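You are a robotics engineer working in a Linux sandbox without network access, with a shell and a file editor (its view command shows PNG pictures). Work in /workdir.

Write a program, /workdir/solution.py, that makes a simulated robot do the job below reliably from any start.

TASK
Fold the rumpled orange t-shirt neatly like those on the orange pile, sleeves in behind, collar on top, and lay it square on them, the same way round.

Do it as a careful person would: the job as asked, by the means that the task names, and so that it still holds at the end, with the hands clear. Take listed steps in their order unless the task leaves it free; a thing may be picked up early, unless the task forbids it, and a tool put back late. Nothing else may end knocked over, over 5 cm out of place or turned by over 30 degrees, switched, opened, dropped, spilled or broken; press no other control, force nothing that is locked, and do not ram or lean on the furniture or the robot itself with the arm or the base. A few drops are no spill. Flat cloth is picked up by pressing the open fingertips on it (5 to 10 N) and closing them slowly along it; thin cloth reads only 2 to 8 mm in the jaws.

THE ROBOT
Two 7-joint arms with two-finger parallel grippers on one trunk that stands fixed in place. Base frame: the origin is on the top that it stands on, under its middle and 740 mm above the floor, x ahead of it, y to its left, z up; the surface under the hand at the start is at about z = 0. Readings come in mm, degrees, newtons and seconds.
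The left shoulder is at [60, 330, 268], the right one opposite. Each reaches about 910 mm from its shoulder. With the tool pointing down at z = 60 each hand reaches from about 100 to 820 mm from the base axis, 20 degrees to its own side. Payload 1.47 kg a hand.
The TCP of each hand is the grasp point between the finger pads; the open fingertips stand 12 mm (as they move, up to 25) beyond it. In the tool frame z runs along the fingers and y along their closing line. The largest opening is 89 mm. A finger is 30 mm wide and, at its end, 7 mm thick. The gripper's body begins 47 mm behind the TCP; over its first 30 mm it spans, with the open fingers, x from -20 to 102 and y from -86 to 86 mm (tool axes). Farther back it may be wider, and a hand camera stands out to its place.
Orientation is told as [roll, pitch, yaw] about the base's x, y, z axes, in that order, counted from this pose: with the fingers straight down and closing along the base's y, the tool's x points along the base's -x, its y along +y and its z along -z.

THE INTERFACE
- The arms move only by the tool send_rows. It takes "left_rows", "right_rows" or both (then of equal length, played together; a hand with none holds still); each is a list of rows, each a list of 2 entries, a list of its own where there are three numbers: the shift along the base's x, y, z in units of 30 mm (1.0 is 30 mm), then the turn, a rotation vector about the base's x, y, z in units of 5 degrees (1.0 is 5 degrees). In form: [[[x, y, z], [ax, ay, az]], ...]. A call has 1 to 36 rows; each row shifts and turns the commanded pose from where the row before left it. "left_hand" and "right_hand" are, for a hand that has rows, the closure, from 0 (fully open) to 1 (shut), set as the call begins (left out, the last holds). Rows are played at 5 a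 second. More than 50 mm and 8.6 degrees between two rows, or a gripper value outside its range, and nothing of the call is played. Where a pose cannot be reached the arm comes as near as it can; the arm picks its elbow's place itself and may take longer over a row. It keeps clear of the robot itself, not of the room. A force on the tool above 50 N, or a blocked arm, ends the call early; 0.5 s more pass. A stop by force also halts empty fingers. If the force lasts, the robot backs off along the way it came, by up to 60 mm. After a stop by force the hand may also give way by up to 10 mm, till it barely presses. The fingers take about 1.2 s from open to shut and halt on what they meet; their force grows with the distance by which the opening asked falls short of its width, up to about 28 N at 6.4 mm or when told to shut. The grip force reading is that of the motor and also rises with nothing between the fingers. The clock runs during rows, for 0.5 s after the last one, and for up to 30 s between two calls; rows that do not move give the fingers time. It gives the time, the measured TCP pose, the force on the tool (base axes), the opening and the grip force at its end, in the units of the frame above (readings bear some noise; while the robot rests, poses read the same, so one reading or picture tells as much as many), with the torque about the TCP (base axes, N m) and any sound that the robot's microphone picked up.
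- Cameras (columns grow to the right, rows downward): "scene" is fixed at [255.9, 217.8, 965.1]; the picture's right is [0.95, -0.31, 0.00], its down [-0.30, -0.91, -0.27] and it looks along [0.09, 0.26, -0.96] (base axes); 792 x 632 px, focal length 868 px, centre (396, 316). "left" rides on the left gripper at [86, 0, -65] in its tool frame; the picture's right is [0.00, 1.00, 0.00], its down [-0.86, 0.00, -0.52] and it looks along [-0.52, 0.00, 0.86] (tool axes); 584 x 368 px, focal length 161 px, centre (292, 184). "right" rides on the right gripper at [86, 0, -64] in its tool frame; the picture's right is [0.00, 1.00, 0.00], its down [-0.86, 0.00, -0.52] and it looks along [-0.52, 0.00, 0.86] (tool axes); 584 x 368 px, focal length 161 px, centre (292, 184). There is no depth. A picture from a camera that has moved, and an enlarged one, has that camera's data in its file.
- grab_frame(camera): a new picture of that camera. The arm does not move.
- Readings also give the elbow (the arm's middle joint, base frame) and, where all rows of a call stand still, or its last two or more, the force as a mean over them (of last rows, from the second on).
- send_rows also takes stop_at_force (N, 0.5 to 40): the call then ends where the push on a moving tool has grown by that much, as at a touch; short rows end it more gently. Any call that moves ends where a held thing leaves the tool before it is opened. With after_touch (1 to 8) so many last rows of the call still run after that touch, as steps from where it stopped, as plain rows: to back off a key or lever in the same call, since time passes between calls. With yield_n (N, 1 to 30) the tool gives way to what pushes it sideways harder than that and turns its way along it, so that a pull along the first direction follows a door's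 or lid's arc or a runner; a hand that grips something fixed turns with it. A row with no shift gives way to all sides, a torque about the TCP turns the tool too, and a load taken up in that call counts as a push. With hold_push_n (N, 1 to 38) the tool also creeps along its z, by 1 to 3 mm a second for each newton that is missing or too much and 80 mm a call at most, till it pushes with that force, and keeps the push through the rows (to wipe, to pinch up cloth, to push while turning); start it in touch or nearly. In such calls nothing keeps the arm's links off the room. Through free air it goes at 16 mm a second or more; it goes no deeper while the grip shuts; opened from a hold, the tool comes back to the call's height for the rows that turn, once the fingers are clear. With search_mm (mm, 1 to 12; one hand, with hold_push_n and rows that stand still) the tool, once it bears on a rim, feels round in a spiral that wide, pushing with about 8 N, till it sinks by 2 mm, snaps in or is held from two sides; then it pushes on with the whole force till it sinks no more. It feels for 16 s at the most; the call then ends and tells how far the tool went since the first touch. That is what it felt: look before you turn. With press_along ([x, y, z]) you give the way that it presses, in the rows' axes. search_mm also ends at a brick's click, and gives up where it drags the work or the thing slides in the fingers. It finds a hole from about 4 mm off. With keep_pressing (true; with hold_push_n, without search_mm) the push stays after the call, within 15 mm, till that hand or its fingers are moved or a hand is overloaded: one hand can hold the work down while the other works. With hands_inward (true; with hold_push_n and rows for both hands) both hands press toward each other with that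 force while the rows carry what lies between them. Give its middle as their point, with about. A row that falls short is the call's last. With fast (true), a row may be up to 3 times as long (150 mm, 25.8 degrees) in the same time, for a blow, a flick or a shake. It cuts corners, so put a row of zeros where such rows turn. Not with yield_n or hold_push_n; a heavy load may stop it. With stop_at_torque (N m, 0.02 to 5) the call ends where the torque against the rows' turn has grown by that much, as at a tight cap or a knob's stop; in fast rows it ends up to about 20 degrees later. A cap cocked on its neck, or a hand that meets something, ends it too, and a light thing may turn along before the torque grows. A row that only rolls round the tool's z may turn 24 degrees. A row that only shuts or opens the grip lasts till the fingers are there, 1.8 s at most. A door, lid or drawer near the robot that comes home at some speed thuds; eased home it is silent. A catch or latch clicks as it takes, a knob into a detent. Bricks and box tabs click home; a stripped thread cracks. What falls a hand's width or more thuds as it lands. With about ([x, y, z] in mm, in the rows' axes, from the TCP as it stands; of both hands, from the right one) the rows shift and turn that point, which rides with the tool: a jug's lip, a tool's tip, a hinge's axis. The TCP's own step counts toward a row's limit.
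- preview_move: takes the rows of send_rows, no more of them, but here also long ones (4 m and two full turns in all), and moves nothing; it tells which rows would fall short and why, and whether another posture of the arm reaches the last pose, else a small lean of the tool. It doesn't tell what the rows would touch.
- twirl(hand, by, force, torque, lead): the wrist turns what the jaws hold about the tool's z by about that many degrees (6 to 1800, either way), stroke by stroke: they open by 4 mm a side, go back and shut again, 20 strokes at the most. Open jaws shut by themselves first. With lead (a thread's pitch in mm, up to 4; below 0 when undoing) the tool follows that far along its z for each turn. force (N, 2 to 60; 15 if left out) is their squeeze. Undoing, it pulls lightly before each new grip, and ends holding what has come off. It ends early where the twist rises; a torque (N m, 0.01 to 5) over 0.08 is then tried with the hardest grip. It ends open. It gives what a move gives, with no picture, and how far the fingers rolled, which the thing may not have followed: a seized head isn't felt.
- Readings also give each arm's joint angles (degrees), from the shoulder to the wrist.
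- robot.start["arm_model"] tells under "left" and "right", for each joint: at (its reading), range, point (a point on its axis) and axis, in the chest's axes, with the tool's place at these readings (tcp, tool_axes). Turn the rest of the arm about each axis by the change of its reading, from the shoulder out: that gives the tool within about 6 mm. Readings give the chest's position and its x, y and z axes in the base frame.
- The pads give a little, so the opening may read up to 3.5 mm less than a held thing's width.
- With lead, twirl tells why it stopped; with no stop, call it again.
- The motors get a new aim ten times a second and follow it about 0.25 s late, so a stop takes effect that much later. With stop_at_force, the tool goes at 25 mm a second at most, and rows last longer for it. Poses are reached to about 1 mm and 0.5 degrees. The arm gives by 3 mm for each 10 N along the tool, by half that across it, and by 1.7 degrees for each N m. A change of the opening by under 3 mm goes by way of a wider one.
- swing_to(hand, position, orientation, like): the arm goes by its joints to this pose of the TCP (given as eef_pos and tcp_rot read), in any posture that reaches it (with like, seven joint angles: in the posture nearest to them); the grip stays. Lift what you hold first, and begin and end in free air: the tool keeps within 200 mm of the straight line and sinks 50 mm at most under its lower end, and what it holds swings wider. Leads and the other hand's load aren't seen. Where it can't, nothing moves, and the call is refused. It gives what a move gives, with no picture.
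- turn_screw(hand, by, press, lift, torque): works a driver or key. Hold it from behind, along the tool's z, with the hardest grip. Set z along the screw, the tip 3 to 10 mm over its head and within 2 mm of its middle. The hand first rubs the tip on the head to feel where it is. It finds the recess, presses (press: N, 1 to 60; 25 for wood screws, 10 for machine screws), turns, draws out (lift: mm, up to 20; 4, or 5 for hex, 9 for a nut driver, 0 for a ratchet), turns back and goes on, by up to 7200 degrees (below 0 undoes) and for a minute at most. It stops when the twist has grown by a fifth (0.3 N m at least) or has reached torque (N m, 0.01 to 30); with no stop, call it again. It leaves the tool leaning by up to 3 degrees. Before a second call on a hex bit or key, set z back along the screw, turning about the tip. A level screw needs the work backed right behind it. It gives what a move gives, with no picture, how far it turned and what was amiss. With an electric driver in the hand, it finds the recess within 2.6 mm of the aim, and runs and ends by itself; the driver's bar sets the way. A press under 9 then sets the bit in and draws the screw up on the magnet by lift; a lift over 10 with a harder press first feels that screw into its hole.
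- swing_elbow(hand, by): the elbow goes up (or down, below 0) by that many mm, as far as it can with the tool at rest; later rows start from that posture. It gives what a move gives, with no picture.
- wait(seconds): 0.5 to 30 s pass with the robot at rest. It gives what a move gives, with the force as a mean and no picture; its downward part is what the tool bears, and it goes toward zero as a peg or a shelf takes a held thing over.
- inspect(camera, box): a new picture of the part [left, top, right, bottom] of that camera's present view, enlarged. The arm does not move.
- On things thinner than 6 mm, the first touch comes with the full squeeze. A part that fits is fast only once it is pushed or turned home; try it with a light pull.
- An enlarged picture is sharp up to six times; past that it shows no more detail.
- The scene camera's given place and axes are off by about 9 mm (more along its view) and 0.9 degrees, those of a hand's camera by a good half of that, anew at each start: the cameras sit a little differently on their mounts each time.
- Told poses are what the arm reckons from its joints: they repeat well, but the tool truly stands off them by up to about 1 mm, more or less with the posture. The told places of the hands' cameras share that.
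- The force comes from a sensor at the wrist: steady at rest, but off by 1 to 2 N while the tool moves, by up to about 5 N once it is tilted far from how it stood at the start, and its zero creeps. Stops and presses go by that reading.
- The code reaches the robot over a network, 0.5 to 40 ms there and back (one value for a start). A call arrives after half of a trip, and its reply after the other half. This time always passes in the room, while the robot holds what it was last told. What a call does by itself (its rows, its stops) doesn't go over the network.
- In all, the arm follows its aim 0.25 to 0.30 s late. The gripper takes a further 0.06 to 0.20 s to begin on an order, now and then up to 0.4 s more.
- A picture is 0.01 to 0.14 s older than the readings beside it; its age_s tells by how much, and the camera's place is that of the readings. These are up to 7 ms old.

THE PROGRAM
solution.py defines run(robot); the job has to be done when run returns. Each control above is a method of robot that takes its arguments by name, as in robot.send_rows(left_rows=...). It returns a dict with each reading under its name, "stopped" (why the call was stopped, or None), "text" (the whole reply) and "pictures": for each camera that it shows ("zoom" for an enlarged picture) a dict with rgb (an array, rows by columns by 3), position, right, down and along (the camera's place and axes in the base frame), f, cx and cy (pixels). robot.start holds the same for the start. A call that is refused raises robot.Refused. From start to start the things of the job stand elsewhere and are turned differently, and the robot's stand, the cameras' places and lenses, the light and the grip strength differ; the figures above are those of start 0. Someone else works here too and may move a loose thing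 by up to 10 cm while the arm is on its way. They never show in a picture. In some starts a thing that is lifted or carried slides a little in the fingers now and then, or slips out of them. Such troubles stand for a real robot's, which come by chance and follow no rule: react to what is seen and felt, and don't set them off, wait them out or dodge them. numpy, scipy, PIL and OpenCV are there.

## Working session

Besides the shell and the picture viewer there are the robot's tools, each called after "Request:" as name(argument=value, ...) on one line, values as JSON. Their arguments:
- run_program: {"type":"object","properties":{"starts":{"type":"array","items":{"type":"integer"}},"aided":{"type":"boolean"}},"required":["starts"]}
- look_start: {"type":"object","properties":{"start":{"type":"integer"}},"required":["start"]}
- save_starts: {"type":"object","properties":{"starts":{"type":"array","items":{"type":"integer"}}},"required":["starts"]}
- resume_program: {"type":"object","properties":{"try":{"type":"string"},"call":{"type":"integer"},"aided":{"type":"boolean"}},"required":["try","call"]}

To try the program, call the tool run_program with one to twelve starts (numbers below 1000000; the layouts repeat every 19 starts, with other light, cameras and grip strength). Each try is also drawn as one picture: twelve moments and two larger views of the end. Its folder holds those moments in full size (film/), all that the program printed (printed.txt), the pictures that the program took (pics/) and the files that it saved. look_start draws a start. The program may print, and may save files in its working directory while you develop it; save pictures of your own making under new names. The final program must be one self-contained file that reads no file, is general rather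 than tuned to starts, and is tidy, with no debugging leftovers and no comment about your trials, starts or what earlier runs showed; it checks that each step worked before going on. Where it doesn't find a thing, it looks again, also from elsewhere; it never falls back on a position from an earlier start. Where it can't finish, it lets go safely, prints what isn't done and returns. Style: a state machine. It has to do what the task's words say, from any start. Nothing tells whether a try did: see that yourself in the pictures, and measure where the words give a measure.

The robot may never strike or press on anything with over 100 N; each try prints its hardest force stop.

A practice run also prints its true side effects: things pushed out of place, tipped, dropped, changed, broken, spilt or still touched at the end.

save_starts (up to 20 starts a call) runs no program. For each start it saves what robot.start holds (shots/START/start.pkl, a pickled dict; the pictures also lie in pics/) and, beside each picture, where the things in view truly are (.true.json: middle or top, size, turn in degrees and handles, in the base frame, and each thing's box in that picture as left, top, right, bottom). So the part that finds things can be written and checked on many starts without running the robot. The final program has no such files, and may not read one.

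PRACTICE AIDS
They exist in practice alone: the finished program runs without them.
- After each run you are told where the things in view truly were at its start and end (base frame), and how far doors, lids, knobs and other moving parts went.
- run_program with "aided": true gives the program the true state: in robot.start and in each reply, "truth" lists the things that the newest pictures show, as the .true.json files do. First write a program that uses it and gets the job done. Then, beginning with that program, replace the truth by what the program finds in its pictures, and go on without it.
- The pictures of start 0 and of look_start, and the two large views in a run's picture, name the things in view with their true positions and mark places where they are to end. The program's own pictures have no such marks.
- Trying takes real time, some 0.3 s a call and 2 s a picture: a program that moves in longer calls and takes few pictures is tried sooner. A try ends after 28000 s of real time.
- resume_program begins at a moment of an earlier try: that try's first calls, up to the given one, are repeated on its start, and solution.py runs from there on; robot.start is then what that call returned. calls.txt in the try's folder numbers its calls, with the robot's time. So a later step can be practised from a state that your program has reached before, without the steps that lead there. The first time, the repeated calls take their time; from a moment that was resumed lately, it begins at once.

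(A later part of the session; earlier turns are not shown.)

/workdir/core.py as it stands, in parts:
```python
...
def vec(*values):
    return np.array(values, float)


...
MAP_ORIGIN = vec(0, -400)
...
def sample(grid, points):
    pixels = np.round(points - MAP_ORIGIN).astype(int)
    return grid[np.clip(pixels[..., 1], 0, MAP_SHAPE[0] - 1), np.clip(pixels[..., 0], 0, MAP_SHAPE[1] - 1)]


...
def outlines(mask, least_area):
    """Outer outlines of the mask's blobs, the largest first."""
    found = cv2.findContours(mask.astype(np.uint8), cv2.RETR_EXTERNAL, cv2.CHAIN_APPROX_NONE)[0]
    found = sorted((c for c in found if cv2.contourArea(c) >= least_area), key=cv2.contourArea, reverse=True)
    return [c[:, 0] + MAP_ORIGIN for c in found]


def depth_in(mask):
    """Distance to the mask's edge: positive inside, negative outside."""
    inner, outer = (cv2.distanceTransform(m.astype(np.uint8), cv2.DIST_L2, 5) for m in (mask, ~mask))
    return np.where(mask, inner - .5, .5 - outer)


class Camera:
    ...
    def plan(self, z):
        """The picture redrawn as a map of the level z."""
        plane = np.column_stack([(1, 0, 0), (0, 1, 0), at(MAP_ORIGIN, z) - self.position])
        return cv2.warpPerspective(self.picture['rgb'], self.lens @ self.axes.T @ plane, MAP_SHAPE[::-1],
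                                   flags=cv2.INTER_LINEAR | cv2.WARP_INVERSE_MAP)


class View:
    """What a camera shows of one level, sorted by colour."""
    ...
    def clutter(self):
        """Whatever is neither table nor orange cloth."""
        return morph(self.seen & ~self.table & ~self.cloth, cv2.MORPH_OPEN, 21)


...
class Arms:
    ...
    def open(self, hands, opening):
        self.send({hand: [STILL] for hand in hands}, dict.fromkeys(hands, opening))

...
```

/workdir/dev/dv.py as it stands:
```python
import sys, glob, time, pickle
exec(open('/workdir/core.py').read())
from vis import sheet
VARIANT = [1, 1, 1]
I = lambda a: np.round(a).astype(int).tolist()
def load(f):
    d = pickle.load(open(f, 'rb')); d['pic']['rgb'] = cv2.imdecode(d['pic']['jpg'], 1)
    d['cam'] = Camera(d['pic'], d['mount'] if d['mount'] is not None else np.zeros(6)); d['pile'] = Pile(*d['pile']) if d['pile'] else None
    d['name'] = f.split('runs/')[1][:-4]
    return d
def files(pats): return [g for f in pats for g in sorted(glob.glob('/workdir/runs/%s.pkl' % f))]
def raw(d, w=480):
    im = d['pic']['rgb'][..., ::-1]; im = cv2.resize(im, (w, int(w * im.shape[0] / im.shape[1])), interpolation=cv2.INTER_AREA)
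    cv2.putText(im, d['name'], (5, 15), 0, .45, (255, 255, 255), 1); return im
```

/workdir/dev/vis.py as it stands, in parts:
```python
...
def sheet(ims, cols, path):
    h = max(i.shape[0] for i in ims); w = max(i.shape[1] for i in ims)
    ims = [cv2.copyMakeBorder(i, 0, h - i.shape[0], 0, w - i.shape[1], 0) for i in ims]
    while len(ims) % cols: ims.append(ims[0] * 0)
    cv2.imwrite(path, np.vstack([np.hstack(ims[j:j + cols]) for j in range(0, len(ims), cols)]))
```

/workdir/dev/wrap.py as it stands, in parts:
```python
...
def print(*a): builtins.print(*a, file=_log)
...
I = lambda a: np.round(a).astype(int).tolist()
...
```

```bash
cd /workdir/runs; sed -n '/after call 14[0-9])/,/after call 2[12][0-9])/p' 045_start57/log.txt | cut -c1-200 | head -110; cat 045_start57/printed.txt | head -20
```

```text
== take_from_pile (after call 149)
#150 picture 150_take_from_pile_right
#151 2217r 337.5s | R [380, -330, 323] F[0.3, -0.2, 0.1] w88.7 ex-44 
== shake_out (after call 151)
   grip [254, 159, 67] -10
#152 2219r 339.7s | L [324, 304, 362] F[0.0, -0.1, 0.1] w37.5 ex-50 
#153 2220r 340.8s swing left [-51, 270, 538] [-52, 307, 543] 
#154 2221r 342.0s | L [288, 233, 277] F[0.4, 0.5, 0.7] w37.5 ex-59 
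#155 2222r 342.9s swing left [-59, 310, 540] [-59, 310, 540] 
#156 2223r 343.9s | L [261, 185, 220] F[0.1, 0.0, 1.1] w37.5 ex-69 
#157 2224r 344.9s swing left [-69, 315, 536] [-57, 344, 541] 
#158 2225r 345.9s | L [246, 161, 162] F[-0.1, 0.1, 0.1] w37.5 ex-61 
#159 2226r 347.0s swing left [-61, 348, 539] [-34, 388, 545] 
#160 2229r 348.0s | L [254, 160, 99] F[-0.5, 0.1, 0.4] w37.5 ex-35 
#161 2240r 349.6s | L [253, 160, 88] F[0.6, -0.1, 0.6] w37.5 ex-26 hold_push_n
#162 2272r 351.9s | L [255, 158, 83] F[-0.9, -0.6, 6.8] w4.7 ex-21 hold_push_n
#163 2318r 356.9s | L [406, 243, 634] F[0.3, -0.4, -0.1] w4.7 ex41 
#164 2357r 362.0s | L [439, 714, 180] F[0.3, -0.6, -0.2] w4.7 ex192 
#165 2373r 364.2s | R [395, -165, 325] F[0.0, -0.3, 0.1] w88.7 ex-48 
#166 2384r 366.2s | R [400, 121, 326] F[-0.2, -0.9, -0.5] w88.7 ex79 
#167 picture 167_shake_out_right
#168 2401r 368.8s | L [440, 718, 132] F[0.4, 0.2, 0.4] w4.7 ex213 | R [396, -81, 326] F[0.0, -0.4, -0.2] w88.7 ex-32 
#169 2409r 369.9s swing right [-32, -303, 550] [-17, -331, 556] 
#170 2421r 371.8s | L [440, 723, 74] F[0.2, 0.2, 0.5] w4.7 ex238 | R [380, -330, 323] F[0.2, -0.2, 0.2] w88.7 ex-46 
#171 2430r 373.2s | L [440, 723, 74] F[0.0, 0.0, 0.4] w39.7 ex238 
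#172 2434r 374.6s | L [440, 745, 154] F[0.4, 0.0, 0.3] w39.7 ex217 
#173 2436r 377.2s | L [464, 359, 223] F[0.4, 0.0, 0.1] w39.7 ex51 
== shake_out (after call 173)
   grip [465, 353, 0] 91
#174 2441r 380.6s | L [465, 354, 32] F[0.1, 0.1, 0.4] w29.4 ex164 
#175 2449r 382.2s | L [466, 354, 26] F[-1.8, -0.8, 7.4] w30.1 ex168 hold_push_n
#176 2463r 384.1s | L [467, 354, 26] F[0.6, -0.6, 5.5] w4.0 ex168 hold_push_n
#177 2497r 390.1s | L [405, 243, 633] F[0.1, -0.2, 0.1] w3.7 ex35 
#178 2522r 395.4s | L [439, 713, 180] F[0.4, 0.1, 0.3] w3.7 ex182 
#179 2536r 398.4s | R [401, 121, 326] F[-0.4, -0.9, -0.5] w88.7 ex83 
#180 picture 180_shake_out_right
== spread (after call 180)
   grip [440, 327, 0] 91
#181 2551r 401.0s | R [440, 329, 35] F[-0.1, -1.0, 0.2] w37.5 ex264 
#182 2561r 402.6s | R [440, 329, 30] F[-0.6, -1.6, 6.1] w37.5 ex264 hold_push_n
#183 2572r 404.2s | R [441, 330, 31] F[-0.6, -0.8, 5.4] w4.3 ex265 hold_push_n
#184 2597r 407.9s | L [161, 545, 451] F[0.1, -0.2, -0.3] w3.7 ex-64 | R [195, 141, 446] F[0.3, 0.0, 0.0] w4.3 ex135 
#185 2612r 409.9s | L [160, 565, 450] F[0.3, -1.0, -0.1] w3.7 ex-56 | R [198, 120, 445] F[0.1, 1.0, 0.0] w4.3 ex119 stop_at_force
#186 2619r 411.1s swing left [-56, 313, 542] [-29, 275, 547] 
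#187 2660r 415.9s | L [539, 564, 36] F[-0.1, -0.4, 1.6] w3.7 ex225 | R [577, 133, 36] F[-0.6, 0.1, 1.8] w4.3 ex288 
#188 2670r 417.3s | L [538, 565, 36] F[0.2, -0.1, 0.5] w24.5 ex223 | R [577, 133, 35] F[0.1, -0.2, 0.6] w24.5 ex288 
#189 2679r 418.8s | L [561, 567, 116] F[0.2, 0.3, 0.5] w24.5 ex206 | R [600, 139, 117] F[-0.4, -0.5, 0.1] w24.5 ex284 
== assess (after call 189)
#190 2682r 421.9s | L [438, 500, 590] F[0.2, -0.1, 0.6] w88.7 ex44 | R [350, 39, 348] F[0.0, -0.6, 0.1] w88.7 ex70 
#191 picture 191_assess_right
#192 picture 192_assess_left
   area 81433 ink 0 fit 0.912 [595.38, 335.72, 51.62, 314.94, -19.16, 0.07, 0.15]
== shake_out (after call 192)
   grip [349, 363, 0] 1
#193 2690r 426.7s | L [349, 362, 32] F[0.2, -0.2, 0.7] w29.4 ex73 
#194 2698r 428.3s | L [350, 362, 27] F[-1.2, 0.1, 6.2] w29.4 ex80 hold_push_n
#195 2731r 433.9s | L [351, 363, 27] F[0.2, 0.5, 5.5] w0.3 ex81 hold_push_n
shake_out: the left hand caught no cloth
== recover (after call 195)
#196 2742r 435.9s | L [351, 363, 27] F[0.2, -0.1, 0.8] w45.3 ex81 | R [350, 39, 349] F[-0.2, -0.6, 0.2] w45.3 ex70 
#197 2747r 437.4s | L [349, 363, 151] F[0.1, 0.1, 0.2] w45.3 ex-40 | R [350, 39, 348] F[-0.1, -0.8, 0.1] w45.3 ex70 
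== assess (after call 197)
#198 2749r 440.2s | L [440, 500, 589] F[-0.1, 0.0, 0.5] w88.7 ex45 | R [351, 16, 348] F[-0.2, -0.5, 0.2] w88.7 ex53 
#199 picture 199_assess_right
#200 picture 200_assess_left
   area 81705 ink 0 fit 0.909 [593.86, 336.03, 50.68, 315.8, -18.75, 0.07, 0.13]
== shake_out (after call 200)
   grip [531, 579, 0] 102
#201 2756r 444.8s | L [531, 579, 33] F[0.0, -0.1, 0.8] w29.4 ex220 
#202 2767r 446.4s | L [531, 579, 29] F[-0.8, -0.1, 5.0] w29.4 ex222 hold_push_n
#203 2781r 448.6s | L [531, 579, 29] F[0.8, 0.6, 5.2] w4.7 ex222 hold_push_n
#204 2819r 454.1s | L [405, 319, 556] F[0.1, -0.1, -0.3] w4.0 ex63 
     ! stopped in row 25 (left hand): the force on the tool passed its limit at 50 N (the readings are from after the stop); the commanded pose is now the measured one
shake_out: the left hand fell short: stopped in row 25 (left hand): the force on the tool passed its limit at 50 N (the readings are from after the stop); the commanded pose is now the measured one
== recover (after call 204)
#205 2830r 455.5s | R [351, 17, 348] F[-0.1, -0.7, 0.1] w45.3 ex53 
#206 2837r 456.2s | R [351, 17, 348] F[-0.1, -0.8, 0.1] w45.3 ex53 
#207 2848r 457.6s | R [360, -67, 342] F[-0.3, -0.6, -0.2] w45.3 ex-18 
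#208 2857r 458.7s swing right [-19, -298, 553] [-6, -322, 558] 
#209 2884r 461.7s | R [380, -331, 323] F[0.1, -0.1, 0.2] w45.3 ex-42 
#210 2901r 463.7s | L [407, 239, 635] F[0.3, -0.1, -0.3] w4.0 ex35 
#211 2931r 468.8s | L [439, 710, 181] F[0.2, -0.6, -0.4] w4.0 ex149 
#212 2938r 470.0s | L [440, 720, 74] F[0.0, 0.2, 0.5] w4.0 ex176 
#213 2945r 471.4s | L [439, 720, 74] F[-0.2, 0.2, 0.5] w40.0 ex176 
#214 2948r 472.8s | L [439, 742, 154] F[-0.1, 0.2, 0.4] w40.0 ex161 
== assess (after call 214)
```

```bash
cd /workdir/runs; grep -n "  !" 045_start74/log.txt | head -12 | cut -c1-250;  grep -n "  !" 045_start61/log.txt | head -8 | cut -c1-250
```

```text
386:     ! left hand out of reach, approached as far as the arm can: row 2 (row 2: the arm would meet the other arm; short by 12.0 mm and 0.0 degrees)
392:     ! left hand out of reach, approached as far as the arm can: row 1 (row 1: the arm would meet the other arm; short by 12.0 mm and 1.0 degrees)
395:     ! left hand out of reach, approached as far as the arm can: row 1 (row 1: the arm would meet the other arm; short by 47.0 mm and 3.0 degrees)
398:     ! left hand out of reach, approached as far as the arm can: row 1 (row 1: the arm would meet the other arm; short by 47.0 mm and 3.0 degrees)
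401:     ! left hand out of reach, approached as far as the arm can: row 1 (row 1: the arm would meet the other arm; short by 47.0 mm and 3.0 degrees)
404:     ! left hand out of reach, approached as far as the arm can: row 1 (row 1: the arm would meet the other arm; short by 47.0 mm and 3.0 degrees)
411:     ! left hand out of reach, approached as far as the arm can: row 1 (row 1: the arm would meet the other arm; short by 48.0 mm and 3.0 degrees)
414:     ! left hand out of reach, approached as far as the arm can: row 1 (row 1: the arm would meet the other arm; short by 48.0 mm and 3.0 degrees)
417:     ! left hand out of reach, approached as far as the arm can: row 1 (row 1: the arm would meet the other arm; short by 48.0 mm and 3.0 degrees)
420:     ! left hand out of reach, approached as far as the arm can: row 1 (row 1: the arm would meet the other arm; short by 48.0 mm and 3.0 degrees)
423:     ! left hand out of reach, approached as far as the arm can: row 1 (row 1: the arm would meet the other arm; short by 48.0 mm and 3.0 degrees)
429:     ! left hand out of reach, approached as far as the arm can: row 1 (row 1: the arm would meet the other arm; short by 48.0 mm and 3.0 degrees)
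350:     ! left hand out of reach, approached as far as the arm can: row 1 (row 1: the arm would meet the robot's body; short by 18.0 mm and 5.0 degrees)
353:     ! left hand out of reach, approached as far as the arm can: row 1 (row 1: the arm would meet the robot's body; short by 19.0 mm and 5.0 degrees)
356:     ! left hand out of reach, approached as far as the arm can: row 1 (row 1: the arm would meet the robot's body; short by 18.0 mm and 4.0 degrees)
361:     ! left hand out of reach, approached as far as the arm can: row 2 (row 2: joint 4 at its end (1 is at the shoulder); short by 4.0 mm and 7.0 degrees)
368:     ! left hand out of reach, approached as far as the arm can: row 3 (row 3: the arm would meet the robot's body; short by 2.0 mm and 5.0 degrees)
372:     ! left hand out of reach, approached as far as the arm can: row 1 (row 1: the arm would meet the robot's body; short by 6.0 mm and 8.0 degrees)
375:     ! left hand out of reach, approached as far as the arm can: row 1 (row 1: the arm would meet the robot's body; short by 15.0 mm and 4.0 degrees)
378:     ! left hand out of reach, approached as far as the arm can: row 1 (row 1: the arm would meet the robot's body; short by 17.0 mm and 4.0 degrees)
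```

```bash
cd /workdir/runs; ls 045_start57/film 045_start57/pics | head -40; grep -n "passed its limit" 045_start74/log.txt | head -3 | cut -c1-250; grep -l "passed its limit" */log.txt; sed -n 355,400p 045_start74/log.txt | cut -c1-200
```

```text
045_start57/film:
00_0s.png
01_28s.png
02_56s.png
03_88s.png
04_114s.png
05_151s.png
06_196s.png
07_251s.png
08_314s.png
09_411s.png
10_509s.png
11_623s.png

045_start57/pics:
000_left.json
000_left.png
000_right.json
000_right.png
000_scene.json
000_scene.png
004_right.json
004_right.png
006_zoom.json
006_zoom.png
008_zoom.json
008_zoom.png
011_zoom.json
011_zoom.png
013_zoom.json
013_zoom.png
015_zoom.json
015_zoom.png
024_zoom.json
024_zoom.png
026_zoom.json
026_zoom.png
029_zoom.json
029_zoom.png
031_zoom.json
3637:     ! stopped in row 2 (right hand): the force on the tool passed its limit at 50 N (the readings are from after the stop) (hand on the other arm); the commanded pose is now the measured one
045_start57/log.txt
045_start74/log.txt
#278 3425r 661.0s swing left [-65, 430, 519] [-55, 396, 535] 
#279 3434r 663.0s | L [171, 654, 442] F[0.0, -1.6, -0.4] w4.5 ex-57 | R [201, 233, 441] F[-0.5, 2.0, 0.1] w3.5 ex74 stop_at_force
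#280 3439r 664.2s swing left [-58, 435, 520] [-33, 375, 547] 
#281 3457r 667.9s | L [442, 674, 112] F[0.4, -0.9, 0.1] w4.5 ex67 | R [473, 265, 114] F[-0.3, 1.0, 0.7] w3.5 ex160 
#282 3466r 669.5s | L [527, 680, 35] F[-0.1, -0.5, 0.2] w4.5 ex138 | R [556, 266, 38] F[-0.1, 1.3, 0.5] w3.5 ex201 
#283 3472r 670.9s | L [526, 680, 35] F[0.1, 0.0, 0.3] w24.3 ex137 | R [556, 266, 38] F[0.0, 0.7, 0.3] w23.7 ex201 
#284 3475r 672.2s | L [549, 682, 116] F[-0.1, 0.3, 0.2] w24.3 ex146 | R [577, 265, 118] F[-0.6, 0.6, 0.4] w23.7 ex207 
== fold_in_half (after call 284)
#285 3477r 675.1s | L [439, 499, 590] F[0.0, -0.1, -0.2] w88.8 ex42 | R [384, 53, 348] F[0.0, 0.8, 0.5] w88.8 ex100 
#286 picture 286_fold_in_half_right
#287 picture 287_fold_in_half_left
   strip angle 95.4 wav 1.9 collar 116.5 miss 1.5 ends [24, 495] widths [297, 344, 296, 286, 285, 285]
#288 3479r 676.7s swing left [43, 466, 532] [28, 395, 557] 
#289 3483r 680.4s | L [520, 708, 32] F[0.0, 0.1, 0.7] w46.4 ex325 
#290 3489r 682.0s | L [520, 708, 28] F[-1.0, -0.7, 6.2] w46.7 ex325 hold_push_n
#291 3497r 683.5s | L [520, 709, 29] F[0.7, -0.5, 5.5] w3.2 ex326 hold_push_n
#292 3501r 684.3s swing left [326, 353, 400] [326, 353, 400] 
#293 3509r 686.0s | L [520, 693, 60] F[-0.5, 0.3, -0.1] w3.2 ex317 
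#294 3513r 687.0s swing left [318, 337, 417] [306, 351, 434] 
#295 3518r 688.1s | L [523, 659, 91] F[0.0, -0.1, 0.0] w3.2 ex295 
#296 3523r 689.1s swing left [295, 312, 450] [269, 346, 479] 
#297 3531r 690.8s | L [527, 624, 122] F[-0.5, -0.4, -0.1] w3.2 ex253 
#298 3535r 691.9s swing left [253, 312, 494] [231, 344, 511] 
#299 3561r 697.3s | L [559, 277, 52] F[-0.2, -0.1, 0.1] w3.2 ex160 
#300 3566r 698.3s swing left [161, 52, 237] [160, 50, 275] 
#301 3570r 699.0s | L [560, 262, 39] F[-0.1, 0.5, 0.1] w3.2 ex158 
#302 3575r 700.4s | L [560, 262, 39] F[0.0, 0.1, 0.2] w24.0 ex158 
#303 3578r 701.3s swing left [158, 49, 268] [160, 51, 295] 
#304 3583r 702.5s | L [560, 249, 73] F[-0.1, -0.2, 0.3] w24.0 ex155 
#305 3586r 703.3s swing left [155, 48, 277] [156, 48, 278] 
#306 3587r 704.8s | L [561, 242, 108] F[-0.2, -0.2, 0.0] w24.0 ex173 
     ! left hand out of reach, approached as far as the arm can: row 2 (row 2: the arm would meet the other arm; short by 12.0 mm and 0.0 degrees)
== lift_by_crease (after call 306)
#307 3587r 705.6s swing left [173, 63, 200] [173, 63, 200] 
#308 3588r 707.0s | L [544, 286, 188] F[0.3, -0.4, 0.0] w88.8 ex189 | R [383, 54, 348] F[-0.1, 0.2, 0.2] w88.8 ex100 
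#309 3589r 707.8s swing left [190, 68, 213] [190, 68, 212] 
#310 3589r 708.9s | L [537, 301, 219] F[-0.3, -0.1, 0.2] w88.8 ex207 | R [383, 54, 348] F[0.1, 0.6, 0.3] w88.8 ex100 
     ! left hand out of reach, approached as far as the arm can: row 1 (row 1: the arm would meet the other arm; short by 12.0 mm and 1.0 degrees)
#311 3590r 709.7s swing left [207, 79, 207] [207, 79, 207] 
#312 3590r 710.4s | L [537, 301, 218] F[-0.1, -0.1, -0.2] w88.8 ex207 | R [383, 54, 348] F[0.1, 0.6, 0.3] w88.8 ex100 
     ! left hand out of reach, approached as far as the arm can: row 1 (row 1: the arm would meet the other arm; short by 47.0 mm and 3.0 degrees)
#313 3591r 711.2s swing left [207, 79, 207] [207, 79, 207] 
#314 3591r 712.0s | L [537, 301, 218] F[-0.2, -0.4, 0.0] w88.8 ex207 | R [383, 54, 348] F[0.1, 0.6, 0.4] w88.8 ex100 
     ! left hand out of reach, approached as far as the arm can: row 1 (row 1: the arm would meet the other arm; short by 47.0 mm and 3.0 degrees)
#315 3591r 712.8s swing left [207, 79, 207] [207, 79, 207] 
#316 3592r 713.5s | L [537, 301, 218] F[0.0, -0.2, -0.1] w88.8 ex207 | R [383, 54, 348] F[-0.1, 0.4, 0.3] w88.8 ex100 
```

```bash
cd /workdir/dev; cat ov3.py raw.py fin.py
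```

```text
from ov import *
import re
ims=[]
for f in files(sys.argv[3:]):
    d=load(f); j,v=job_of(d)
    if j.shirt is None or j.shirt.area<40000: continue
    L=open(f.rsplit('/',1)[0]+'/log.txt').read(); i=L.index('picture '+d['name'].split('/')[1]); t=L[i:i+700]
    m=re.search(r'fit ([\d.]+) (\[.*\])',t.split('==')[0])
    if m: j.shirt.pose=Pose(eval(m[2])); j.shirt.fit=float(m[1])
    n=re.search(r'== (\w+).*\n   grip (\[.*\])',t); marks=[]
    if n:
        g=np.array(eval(n[2])); marks=g[:2] if g.ndim==2 else [g]
    im=overlay(d,j,v,x0=90,x1=660,y0=60,y1=830,scale=float(sys.argv[2]),marks=marks)
    cv2.rectangle(im,(0,0),(im.shape[1],18),(0,0,0),-1)
    cv2.putText(im,'%s %.2f %s %s'%(d['name'][4:].replace('_assess_left',''),j.shirt.fit,n[1][:9] if n else '', g[2].tolist() if n and g.ndim==2 else ''),(3,13),0,.42,(255,255,255),1)
    ims.append(im)
sheet(ims,int(sys.argv[1]),'/workdir/pics/b.jpg')
from dv import *
sheet([raw(load(f), int(sys.argv[2])) for f in files(sys.argv[3:])], int(sys.argv[1]), '/workdir/pics/b.jpg')
from dv import *
def pile_ortho(d, T, z, half=200, res=.6):
    ang = T['yaw'] - 90; c = vec(*T['centre'][:2])
    g = np.arange(-half, half, res); S, U = np.meshgrid(g, g, indexing='ij')
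    P = c + S[..., None] * unit(ang) + U[..., None] * unit(ang + 90)
    uv = d['cam'].project(np.dstack([P, np.full(S.shape, z)])).astype('f4')
    im = cv2.remap(d['pic']['rgb'], uv[..., 0], uv[..., 1], cv2.INTER_CUBIC)[..., ::-1].copy()
    Q = lambda s, u: (int((u + half) / res), int((s + half) / res))
    cv2.rectangle(im, Q(-122, -107.5), Q(122, 107.5), (255, 255, 0), 1)
    loc = lambda p: ((vec(*p[:2]) - c) @ turning(ang))
    out = ''
    for t in d['truth'] or []:
        if t['name'] == 'orange t-shirt':
            for n, p in zip(('H', 'H', 'S', 'S', 'N'), t['own_corners'] + [t['neck']]):
                cv2.circle(im, Q(*loc(p)), 3, (255, 255, 255), -1); cv2.putText(im, n, Q(*loc(p)), 0, .6, (255, 255, 255), 2); out += ' %s%s' % (n, I([*loc(p), p[2]]))
            out += ' box ' + str(I([loc(p) for p in t['corners']])) + ' top %d' % t['top_z']
    cv2.putText(im, d['name'], (5, 15), 0, .5, (255, 255, 255), 1)
    return im, out
def top_truth(f):
    for g in sorted(glob.glob(f.rsplit('/', 1)[0] + '/*.pkl'))[::-1] + sorted(glob.glob('/workdir/runs/02[56]_start%d/*survey_right.pkl' % (int(f.split('_start')[1].split('/')[0]) % 19))):
        tr = [t for t in pickle.load(open(g, 'rb'))['truth'] or [] if t['name'].startswith('folded') and t['centre'][2] > 30]
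        if tr: return tr[0]
if __name__ == '__main__':
    ims = []
    for f in files(sys.argv[3:]):
        d = load(f); T = top_truth(f); p = d['pile']
        if T is None: T = {'yaw': p.angle + 91.3, 'centre': p.centre + (0, 4.5)}
        im, out = pile_ortho(d, T, 62, 185, float(sys.argv[2])); ims.append(im)
        print(d['name'], 'pile est', I((p.centre - T['centre'][:2]) @ turning(T['yaw'] - 90)), round(p.angle - T['yaw'] + 90, 1), round(p.top), out)
    sheet(ims, int(sys.argv[1]), '/workdir/pics/b.jpg')
```

```bash
cd /workdir; ls shots | head -30; python3 - <<'E'
import json,glob,pickle
import numpy as np
f=glob.glob('shots/0/pics/*scene*.true.json')[0]
for t in json.load(open(f)): print(t)
m=pickle.load(open('shots/0/start.pkl','rb'))['arm_model']
for h in m: print(h, m[h]['range'], m[h]['at'])
E
cat dev/dv.py dev/ov.py
```

```text
0
1
10
11
12
13
14
15
16
17
18
2
3
4
5
6
7
8
9
time_s
things
left [[-175.0, 175.0], [-116.0, 118.0], [-175.0, 175.0], [-3.0, 181.0], [-175.0, 175.0], [-95.0, 178.0], [-175.0, 175.0]] [-42.36, -18.53, 6.01, 114.78, 1.88, 83.69, 143.17]
right [[-175.0, 175.0], [-116.0, 118.0], [-175.0, 175.0], [-3.0, 181.0], [-175.0, 175.0], [-95.0, 178.0], [-175.0, 175.0]] [29.83, 9.55, 11.28, 86.14, -1.92, 84.51, -138.84]
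import sys, glob, time, pickle
exec(open('/workdir/core.py').read())
from vis import sheet
VARIANT = [1, 1, 1]
I = lambda a: np.round(a).astype(int).tolist()
def load(f):
    d = pickle.load(open(f, 'rb')); d['pic']['rgb'] = cv2.imdecode(d['pic']['jpg'], 1)
    d['cam'] = Camera(d['pic'], d['mount'] if d['mount'] is not None else np.zeros(6)); d['pile'] = Pile(*d['pile']) if d['pile'] else None
    d['name'] = f.split('runs/')[1][:-4]
    return d
def files(pats): return [g for f in pats for g in sorted(glob.glob('/workdir/runs/%s.pkl' % f))]
def raw(d, w=480):
    im = d['pic']['rgb'][..., ::-1]; im = cv2.resize(im, (w, int(w * im.shape[0] / im.shape[1])), interpolation=cv2.INTER_AREA)
    cv2.putText(im, d['name'], (5, 15), 0, .45, (255, 255, 255), 1); return im
from dv import *
_cat = []
def job_of(d):
    j = Job.__new__(Job); j.pile, j.table_edge, j.axis = d['pile'], d['edge'], d['axis']
    if not _cat: _cat.extend(fold_catalogue())
    j.catalogue = _cat
    j.shirt, v = j.find_shirt(d['cam']); j.clutter = np.zeros(MAP_SHAPE, bool); j.map_clutter(v)
    return j, v
def overlay(d, j, view, fit=True, x0=130, x1=680, y0=130, y1=850, scale=1, marks=()):
    im = view.camera.plan(view.z)[..., ::-1].transpose(1, 0, 2).copy()
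    P = lambda p: np.round((np.asarray(p)[..., :2] - MAP_ORIGIN)[..., ::-1]).astype(np.int32)
    s = j.shirt
    if s is not None and s.pose is not None and fit:
        for l, c in zip(s.pose.layers(), ((255, 255, 0), (255, 0, 255))):
            if len(l) > 2: cv2.polylines(im, [P(l)], True, c, 1)
    for t in d['truth'] or []:
        if t['name'] == 'orange t-shirt':
            for n, p in zip(('H', 'H', 'S', 'S', 'N'), t['own_corners'] + [t['neck']]):
                cv2.circle(im, tuple(P(p).tolist()), 3, (255, 255, 255), -1); cv2.putText(im, n, tuple((P(p) + 5).tolist()), 0, .6, (255, 255, 255), 2)
    for p in marks: cv2.circle(im, tuple(P(p).tolist()), 6, (255, 0, 0), 2)
    for x in range(0, 720, 100):
        for y in range(-400, 920, 100): cv2.drawMarker(im, (y + 400, x), (0, 255, 255), cv2.MARKER_CROSS, 6, 1)
    im = im[x0:x1, y0 + 400:y1 + 400].copy()
    if scale != 1: im = cv2.resize(im, None, fx=scale, fy=scale, interpolation=cv2.INTER_AREA)
    cv2.putText(im, d['name'] + (' %.3f' % s.fit if s is not None else ''), (5, 15), 0, .5, (255, 255, 255), 1)
    return im
if __name__ == '__main__':
    ims = []
    for f in files(sys.argv[3:]):
        d = load(f); j, v = job_of(d)
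        if j.shirt is None or j.shirt.area < 40000 and 'assess' in f: continue
        if j.shirt.area > 75000 and 'shake' not in f: j.shirt.recognise(j.catalogue)
        ims.append(overlay(d, j, v, scale=float(sys.argv[2])))
    sheet(ims, int(sys.argv[1]), '/workdir/pics/b.jpg')
```

```bash
cd /workdir; python3 - <<'E'
import json,glob,pickle
import numpy as np
for s in range(19):
    seen={}
    for f in glob.glob('shots/%d/pics/*.true.json'%s):
        for t in json.load(open(f))['things']: seen.setdefault(t['name'],[]).append(t)
    if s==0:
        for k,v in seen.items(): print(k, {a:b for a,b in v[0].items() if a!='box'})
    print(s, [(k, np.round(v[0].get('centre',[0]))[:2].tolist(), np.round(v[0].get('size',[0])).tolist(), round(v[0].get('yaw',0))) for k,v in seen.items() if 'orange t' not in k])
E
```

```text
orange t-shirt {'name': 'orange t-shirt', 'centre': [392.0, 481.0, 35.0], 'corners': [[477.0, 443.0, 10.0], [460.0, 589.0, 4.0], [292.0, 509.0, 6.0], [326.0, 384.0, 10.0]], 'top_z': 128.0, 'own_corners': [[397.0, 562.0, 2.0], [415.0, 486.0, 1.0], [294.0, 464.0, 1.0], [465.0, 542.0, 3.0]], 'lies_open': 0.17, 'neck': [339.0, 390.0, 2.0]}
folded orange t-shirt {'name': 'folded orange t-shirt', 'centre': [322.0, 55.0, 40.0], 'size': [215.0, 244.0, 21.0], 'yaw': 77.0, 'tilt': 0, 'foot_top_z': [30.0, 50.0]}
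shirt board {'name': 'shirt board', 'centre': [316.0, 54.0, 5.0], 'size': [260.0, 310.0, 9.0], 'yaw': 76.0, 'tilt': 0, 'foot_top_z': [0.0, 9.0]}
red terry cloth {'name': 'red terry cloth', 'centre': [223.0, 747.0, 20.0], 'corners': [[343.0, 760.0, 8.0], [165.0, 799.0, 3.0], [119.0, 722.0, 3.0], [306.0, 680.0, 3.0]], 'top_z': 60.0, 'own_corners': [[233.0, 721.0, 3.0], [119.0, 722.0, 3.0], [110.0, 750.0, 3.0], [306.0, 680.0, 3.0]], 'lies_open': 0.26}
0 [('shirt board', [316.0, 54.0], [260.0, 310.0, 9.0], 76), ('red terry cloth', [223.0, 747.0], [0], 0)]
1 [('shirt board', [342.0, -30.0], [260.0, 310.0, 9.0], 113)]
2 [('shirt board', [311.0, 45.0], [260.0, 310.0, 9.0], 112)]
3 [('shirt board', [352.0, -49.0], [260.0, 310.0, 9.0], 78), ('red terry cloth', [223.0, 747.0], [0], 0)]
4 [('shirt board', [314.0, 56.0], [260.0, 310.0, 9.0], 114), ('red terry cloth', [223.0, 747.0], [0], 0)]
5 [('shirt board', [353.0, 80.0], [260.0, 310.0, 9.0], 99)]
6 [('shirt board', [304.0, -67.0], [260.0, 310.0, 9.0], 62)]
7 [('shirt board', [312.0, -57.0], [260.0, 310.0, 9.0], 112)]
8 [('shirt board', [337.0, 24.0], [260.0, 310.0, 9.0], 78)]
9 [('shirt board', [354.0, 47.0], [260.0, 310.0, 9.0], 64), ('red terry cloth', [223.0, 747.0], [0], 0)]
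10 [('shirt board', [308.0, 26.0], [260.0, 310.0, 9.0], 108)]
11 [('shirt board', [350.0, 27.0], [260.0, 310.0, 9.0], 73)]
12 [('shirt board', [335.0, 108.0], [260.0, 310.0, 9.0], 80), ('red terry cloth', [223.0, 747.0], [0], 0)]
13 [('shirt board', [328.0, 45.0], [260.0, 310.0, 9.0], 102), ('red terry cloth', [223.0, 747.0], [0], 0)]
14 [('shirt board', [350.0, 44.0], [260.0, 310.0, 9.0], 106), ('red terry cloth', [223.0, 747.0], [0], 0)]
15 [('shirt board', [343.0, 21.0], [260.0, 310.0, 9.0], 67)]
16 [('shirt board', [310.0, 67.0], [260.0, 310.0, 9.0], 114)]
17 [('shirt board', [351.0, 90.0], [260.0, 310.0, 9.0], 91), ('red terry cloth', [223.0, 747.0], [0], 0)]
18 [('shirt board', [337.0, -29.0], [260.0, 310.0, 9.0], 102), ('red terry cloth', [223.0, 747.0], [0], 0)]
```

```bash
cd /workdir/dev; cat > t8.py <<'E'
from ov import *
import re
ims=[]
for r in sys.argv[1:]:
  for dd in sorted(glob.glob('/workdir/runs/%s'%r)):
    f=sorted(glob.glob(dd+'/*survey_left.pkl'))[-1]
    d=load(f); v=View(d['cam'],0)
    im=d['cam'].plan(0)[..., ::-1].transpose(1,0,2).copy()
    cl=v.clutter(); dep=-depth_in(cl)
    for o in outlines(cl,100): cv2.polylines(im,[np.round((o-MAP_ORIGIN)[:,::-1]).astype(np.int32)],True,(255,255,0),1)
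    L=open(dd+'/log.txt').read()
    out=[]
    for m in re.finditer(r'#(\d+) \S+ \S+ \| L \[(\d+), (\d+), (\d+)\] F\S+ \S+ \S+ w([\d.]+) .*hold_push_n',L):
        p=vec(int(m[2]),int(m[3]))
        if float(m[5])<20 and p[1]>560 and p[0]<450:
            cv2.circle(im,(int(p[1]+400),int(p[0])),3,(255,0,0),-1); out.append((m[1],I(p),int(sample(dep,p)),float(m[5])))
    print(dd[-11:],[o for o in out if o[2]<45])
    im=im[80:480,960:1260].copy(); cv2.putText(im,dd[-11:],(5,15),0,.5,(255,255,255),1); ims.append(im)
sheet(ims,6,'/workdir/pics/b.jpg')
E
python3 t8.py '044_*' '045_*'
```

```text
044_start39 []
044_start40 [('98', [283, 656], 18, 2.4), ('109', [325, 663], 24, 4.0), ('125', [289, 654], 19, 2.8), ('157', [332, 666], 26, 4.8)]
044_start41 []
044_start44 []
044_start46 [('175', [290, 636], 41, 3.3)]
044_start47 [('86', [292, 656], 21, 2.4), ('97', [265, 657], 27, 3.2)]
044_start48 [('87', [284, 660], 18, 4.1), ('98', [338, 644], 43, 5.2)]
044_start50 [('76', [322, 659], 21, 5.5)]
044_start51 [('96', [279, 664], 17, 3.8), ('107', [352, 662], 44, 3.5)]
044_start52 [('101', [312, 656], 23, 3.5), ('114', [282, 657], 22, 2.9), ('125', [332, 646], 41, 5.3)]
044_start54 []
044_start56 []
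045_start57 [('98', [267, 654], 28, 2.8), ('109', [333, 655], 39, 3.1)]
045_start59 [('76', [290, 642], 32, 3.1), ('87', [293, 654], 20, 2.7), ('98', [331, 660], 30, 4.4)]
045_start61 [('79', [303, 638], 44, 2.4), ('90', [254, 665], 20, 2.4), ('101', [323, 672], 21, 3.6)]
045_start62 [('88', [372, 726], 29, 4.1), ('99', [343, 676], 23, 5.7), ('110', [314, 650], 24, 3.5), ('121', [353, 668], 35, 3.5), ('212', [329, 653], 27, 4.3), ('223', [315, 659], 15, 5.1), ('234', [302, 636], 36, 3.5)]
045_start63 [('91', [264, 663], 21, 3.6)]
045_start64 [('89', [262, 649], 36, 3.2)]
045_start66 [('148', [337, 656], 35, 3.5)]
045_start68 []
045_start69 [('123', [338, 676], 25, 3.1), ('134', [340, 687], 23, 2.4), ('150', [297, 659], 19, 4.5), ('161', [343, 676], 30, 3.8)]
045_start72 []
045_start73 [('128', [328, 666], 36, 4.4), ('139', [356, 713], 26, 3.5)]
045_start74 [('76', [304, 656], 22, 2.4), ('87', [285, 656], 22, 2.4), ('98', [330, 678], 20, 4.0), ('252', [364, 697], 44, 2.4), ('264', [298, 660], 17, 4.8), ('276', [343, 670], 35, 4.8)]
```

View /workdir/pics/b.jpg

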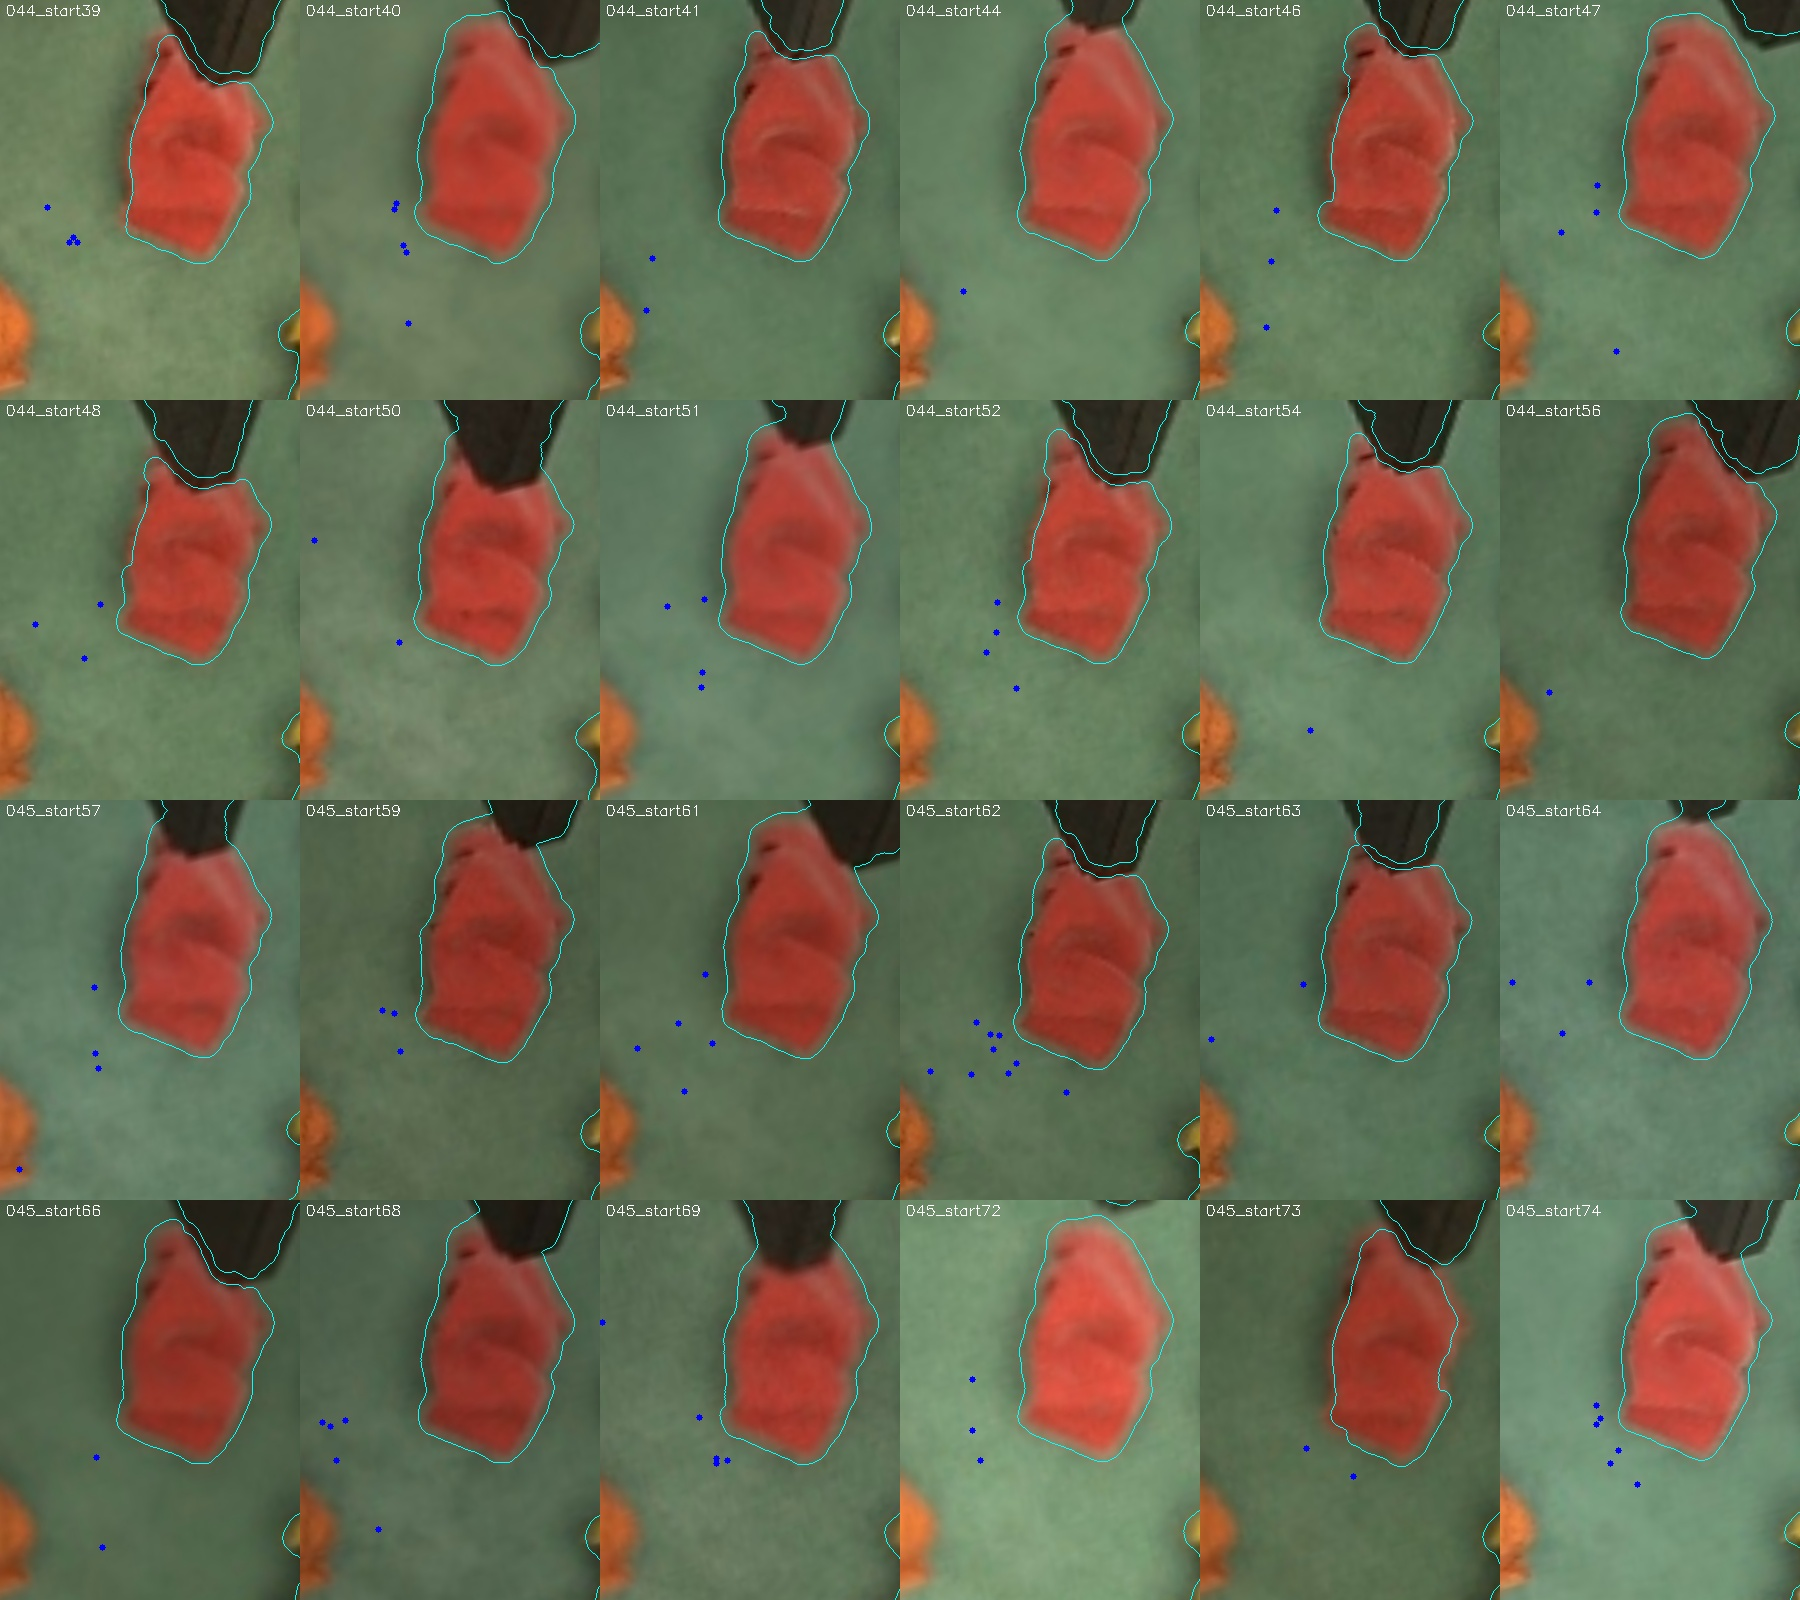

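```bash
cd /workdir/dev; python3 fin.py 4 0.8 '045*/*check_right' 2>&1 | cut -c1-100; for d in ../runs/045_start*; do echo $d; grep -E "strip angle|score|^check" $d/log.txt | head -9 | cut -c1-170; done
```

```text
045_start57/141_check_right pile est [1, 0] -1.0 52 
045_start59/127_check_right pile est [0, 1] -2.0 50 
045_start61/181_check_right pile est [1, 2] -0.8 56 
045_start62/151_check_right pile est [1, 0] -1.5 50 
045_start63/134_check_right pile est [0, 1] -1.1 49 
045_start64/132_check_right pile est [0, 1] -1.2 49 
045_start64/141_check_right pile est [0, 1] -1.2 49 
045_start68/109_check_right pile est [1, -4] -1.3 55 
045_start72/143_check_right pile est [2, -4] -1.3 46 
045_start73/170_check_right pile est [-2, -4] -1.3 46 
045_start74/126_check_right pile est [0, -4] -1.3 51 
045_start74/137_check_right pile est [0, -4] -1.3 51 
045_start74/146_check_right pile est [0, -4] -1.3 51 
../runs/045_start57
   strip angle 94.0 wav 3.6 collar 114.4 miss 3.2 ends [23, 492] widths [295, 344, 287, 283, 284, 282]
   strip angle 92.2 wav 1.1 collar 100.2 miss 3.3 ends [16, 247] widths [300, 347, 267, 136, 0, 0]
   score 0.93 shift [-9. 24.] turn 3.0 body [118. 114.] reach [121. 123.] ends [129. 118.] tuft [-86. 123.]
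check: it is too wide and it lies askew
../runs/045_start59
   strip angle 93.7 wav 2.4 collar 102.3 miss 2.8 ends [24, 501] widths [303, 354, 292, 283, 285, 287]
   strip angle 89.7 wav 1.0 collar 102.0 miss 3.0 ends [23, 256] widths [312, 354, 289, 186, 0, 0]
   score 0.94 shift [-7.  2.] turn 4.5 body [105. 110.] reach [107. 115.] ends [127. 131.] tuft [-74. 115.]
../runs/045_start61
   strip angle 93.8 wav 1.9 collar 104.4 miss 2.9 ends [22, 497] widths [297, 355, 300, 278, 269, 188]
   strip angle 94.3 wav 1.0 collar 116.2 miss 1.4 ends [27, 491] widths [301, 358, 300, 289, 289, 292]
   strip angle 91.4 wav 1.2 collar 118.1 miss 1.3 ends [28, 252] widths [303, 363, 307, 205, 0, 0]
   score 0.98 shift [ 2. 15.] turn 4.5 body [119. 106.] reach [124. 123.] ends [119. 137.] tuft [ 95. 123.]
check: it lies off the pile and it is too wide and something sticks out
../runs/045_start62
   strip angle 96.0 wav 3.1 collar 111.0 miss 2.8 ends [35, 486] widths [290, 339, 281, 275, 274, 276]
   strip angle 93.0 wav 1.9 collar 116.5 miss 3.8 ends [26, 244] widths [308, 341, 278, 143, 0, 0]
   score 0.96 shift [-17.  28.] turn 3.0 body [121. 102.] reach [126. 109.] ends [135. 117.] tuft [-93. 109.]
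check: it lies off the pile and it lies askew
../runs/045_start63
   strip angle 93.8 wav 0.8 collar 104.5 miss 3.3 ends [29, 505] widths [289, 350, 286, 274, 276, 280]
   strip angle 92.0 wav 0.9 collar 106.3 miss 3.3 ends [27, 253] widths [296, 353, 288, 192, 0, 0]
   score 0.96 shift [-8. 15.] turn 3.0 body [106. 106.] reach [107. 113.] ends [132. 133.] tuft [ 83. 113.]
../runs/045_start64
   strip angle 94.0 wav 1.5 collar 96.0 miss 2.2 ends [18, 497] widths [305, 349, 281, 278, 280, 283]
   strip angle 91.1 wav 0.6 collar 94.0 miss 2.0 ends [15, 243] widths [310, 347, 270, 134, 0, 0]
   score 0.91 shift [-12.  11.] turn -4.5 body [ 95. 109.] reach [ 98. 123.] ends [136. 115.] tuft [-50. 123.]
check: something sticks out
   score 0.91 shift [-12.  11.] turn -4.5 body [ 95. 109.] reach [ 98. 118.] ends [136. 116.] tuft [-67. 118.]
../runs/045_start66
../runs/045_start68
   strip angle 94.1 wav 0.8 collar 106.6 miss 3.4 ends [26, 506] widths [284, 349, 296, 270, 281, 286]
   strip angle 94.1 wav 1.1 collar 96.6 miss 3.3 ends [25, 247] widths [285, 355, 299, 189, 0, 0]
   score 0.95 shift [ 7. 14.] turn 4.5 body [112. 109.] reach [116. 123.] ends [118. 133.] tuft [-69. 123.]
check: it lies off the pile and something sticks out
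../runs/045_start69
   strip angle 90.1 wav 2.9 collar 112.0 miss 2.3 ends [28, 505] widths [312, 363, 296, 294, 315, 323]
../runs/045_start72
   strip angle 94.6 wav 2.3 collar 98.5 miss 3.2 ends [35, 501] widths [292, 348, 293, 285, 286, 287]
   strip angle 91.2 wav 1.0 collar 98.1 miss 3.2 ends [24, 257] widths [306, 352, 294, 179, 0, 0]
   score 0.95 shift [-11.   6.] turn 3.0 body [100. 103.] reach [106. 115.] ends [131. 121.] tuft [-76. 115.]
../runs/045_start73
   strip angle 88.7 wav 1.7 collar 108.0 miss 1.5 ends [24, 500] widths [320, 360, 294, 281, 285, 287]
   strip angle 88.6 wav 0.7 collar 116.0 miss 1.7 ends [19, 240] widths [316, 369, 302, 194, 0, 0]
   score 0.96 shift [-10.  -3.] turn 4.5 body [109. 107.] reach [112. 114.] ends [122. 131.] tuft [ 98. 114.]
../runs/045_start74
   strip angle 89.6 wav 1.4 collar 94.0 miss 3.1 ends [26, 494] widths [301, 343, 281, 279, 280, 288]
   strip angle 89.7 wav 0.7 collar 102.0 miss 3.0 ends [16, 241] widths [304, 350, 278, 152, 0, 0]
   score 0.97 shift [-2.  8.] turn 1.5 body [ 97. 110.] reach [100. 125.] ends [120. 119.] tuft [-77. 125.]
check: something sticks out
   score 0.97 shift [-2.  8.] turn 1.5 body [ 97. 110.] reach [101. 123.] ends [121. 119.] tuft [-76. 123.]
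check: something sticks out
   score 0.96 shift [-2.  8.] turn 1.5 body [ 97. 110.] reach [101. 123.] ends [121. 119.] tuft [-78. 123.]
check: something sticks out
   strip angle 95.4 wav 1.9 collar 116.5 miss 1.5 ends [24, 495] widths [297, 344, 296, 286, 285, 285]
```

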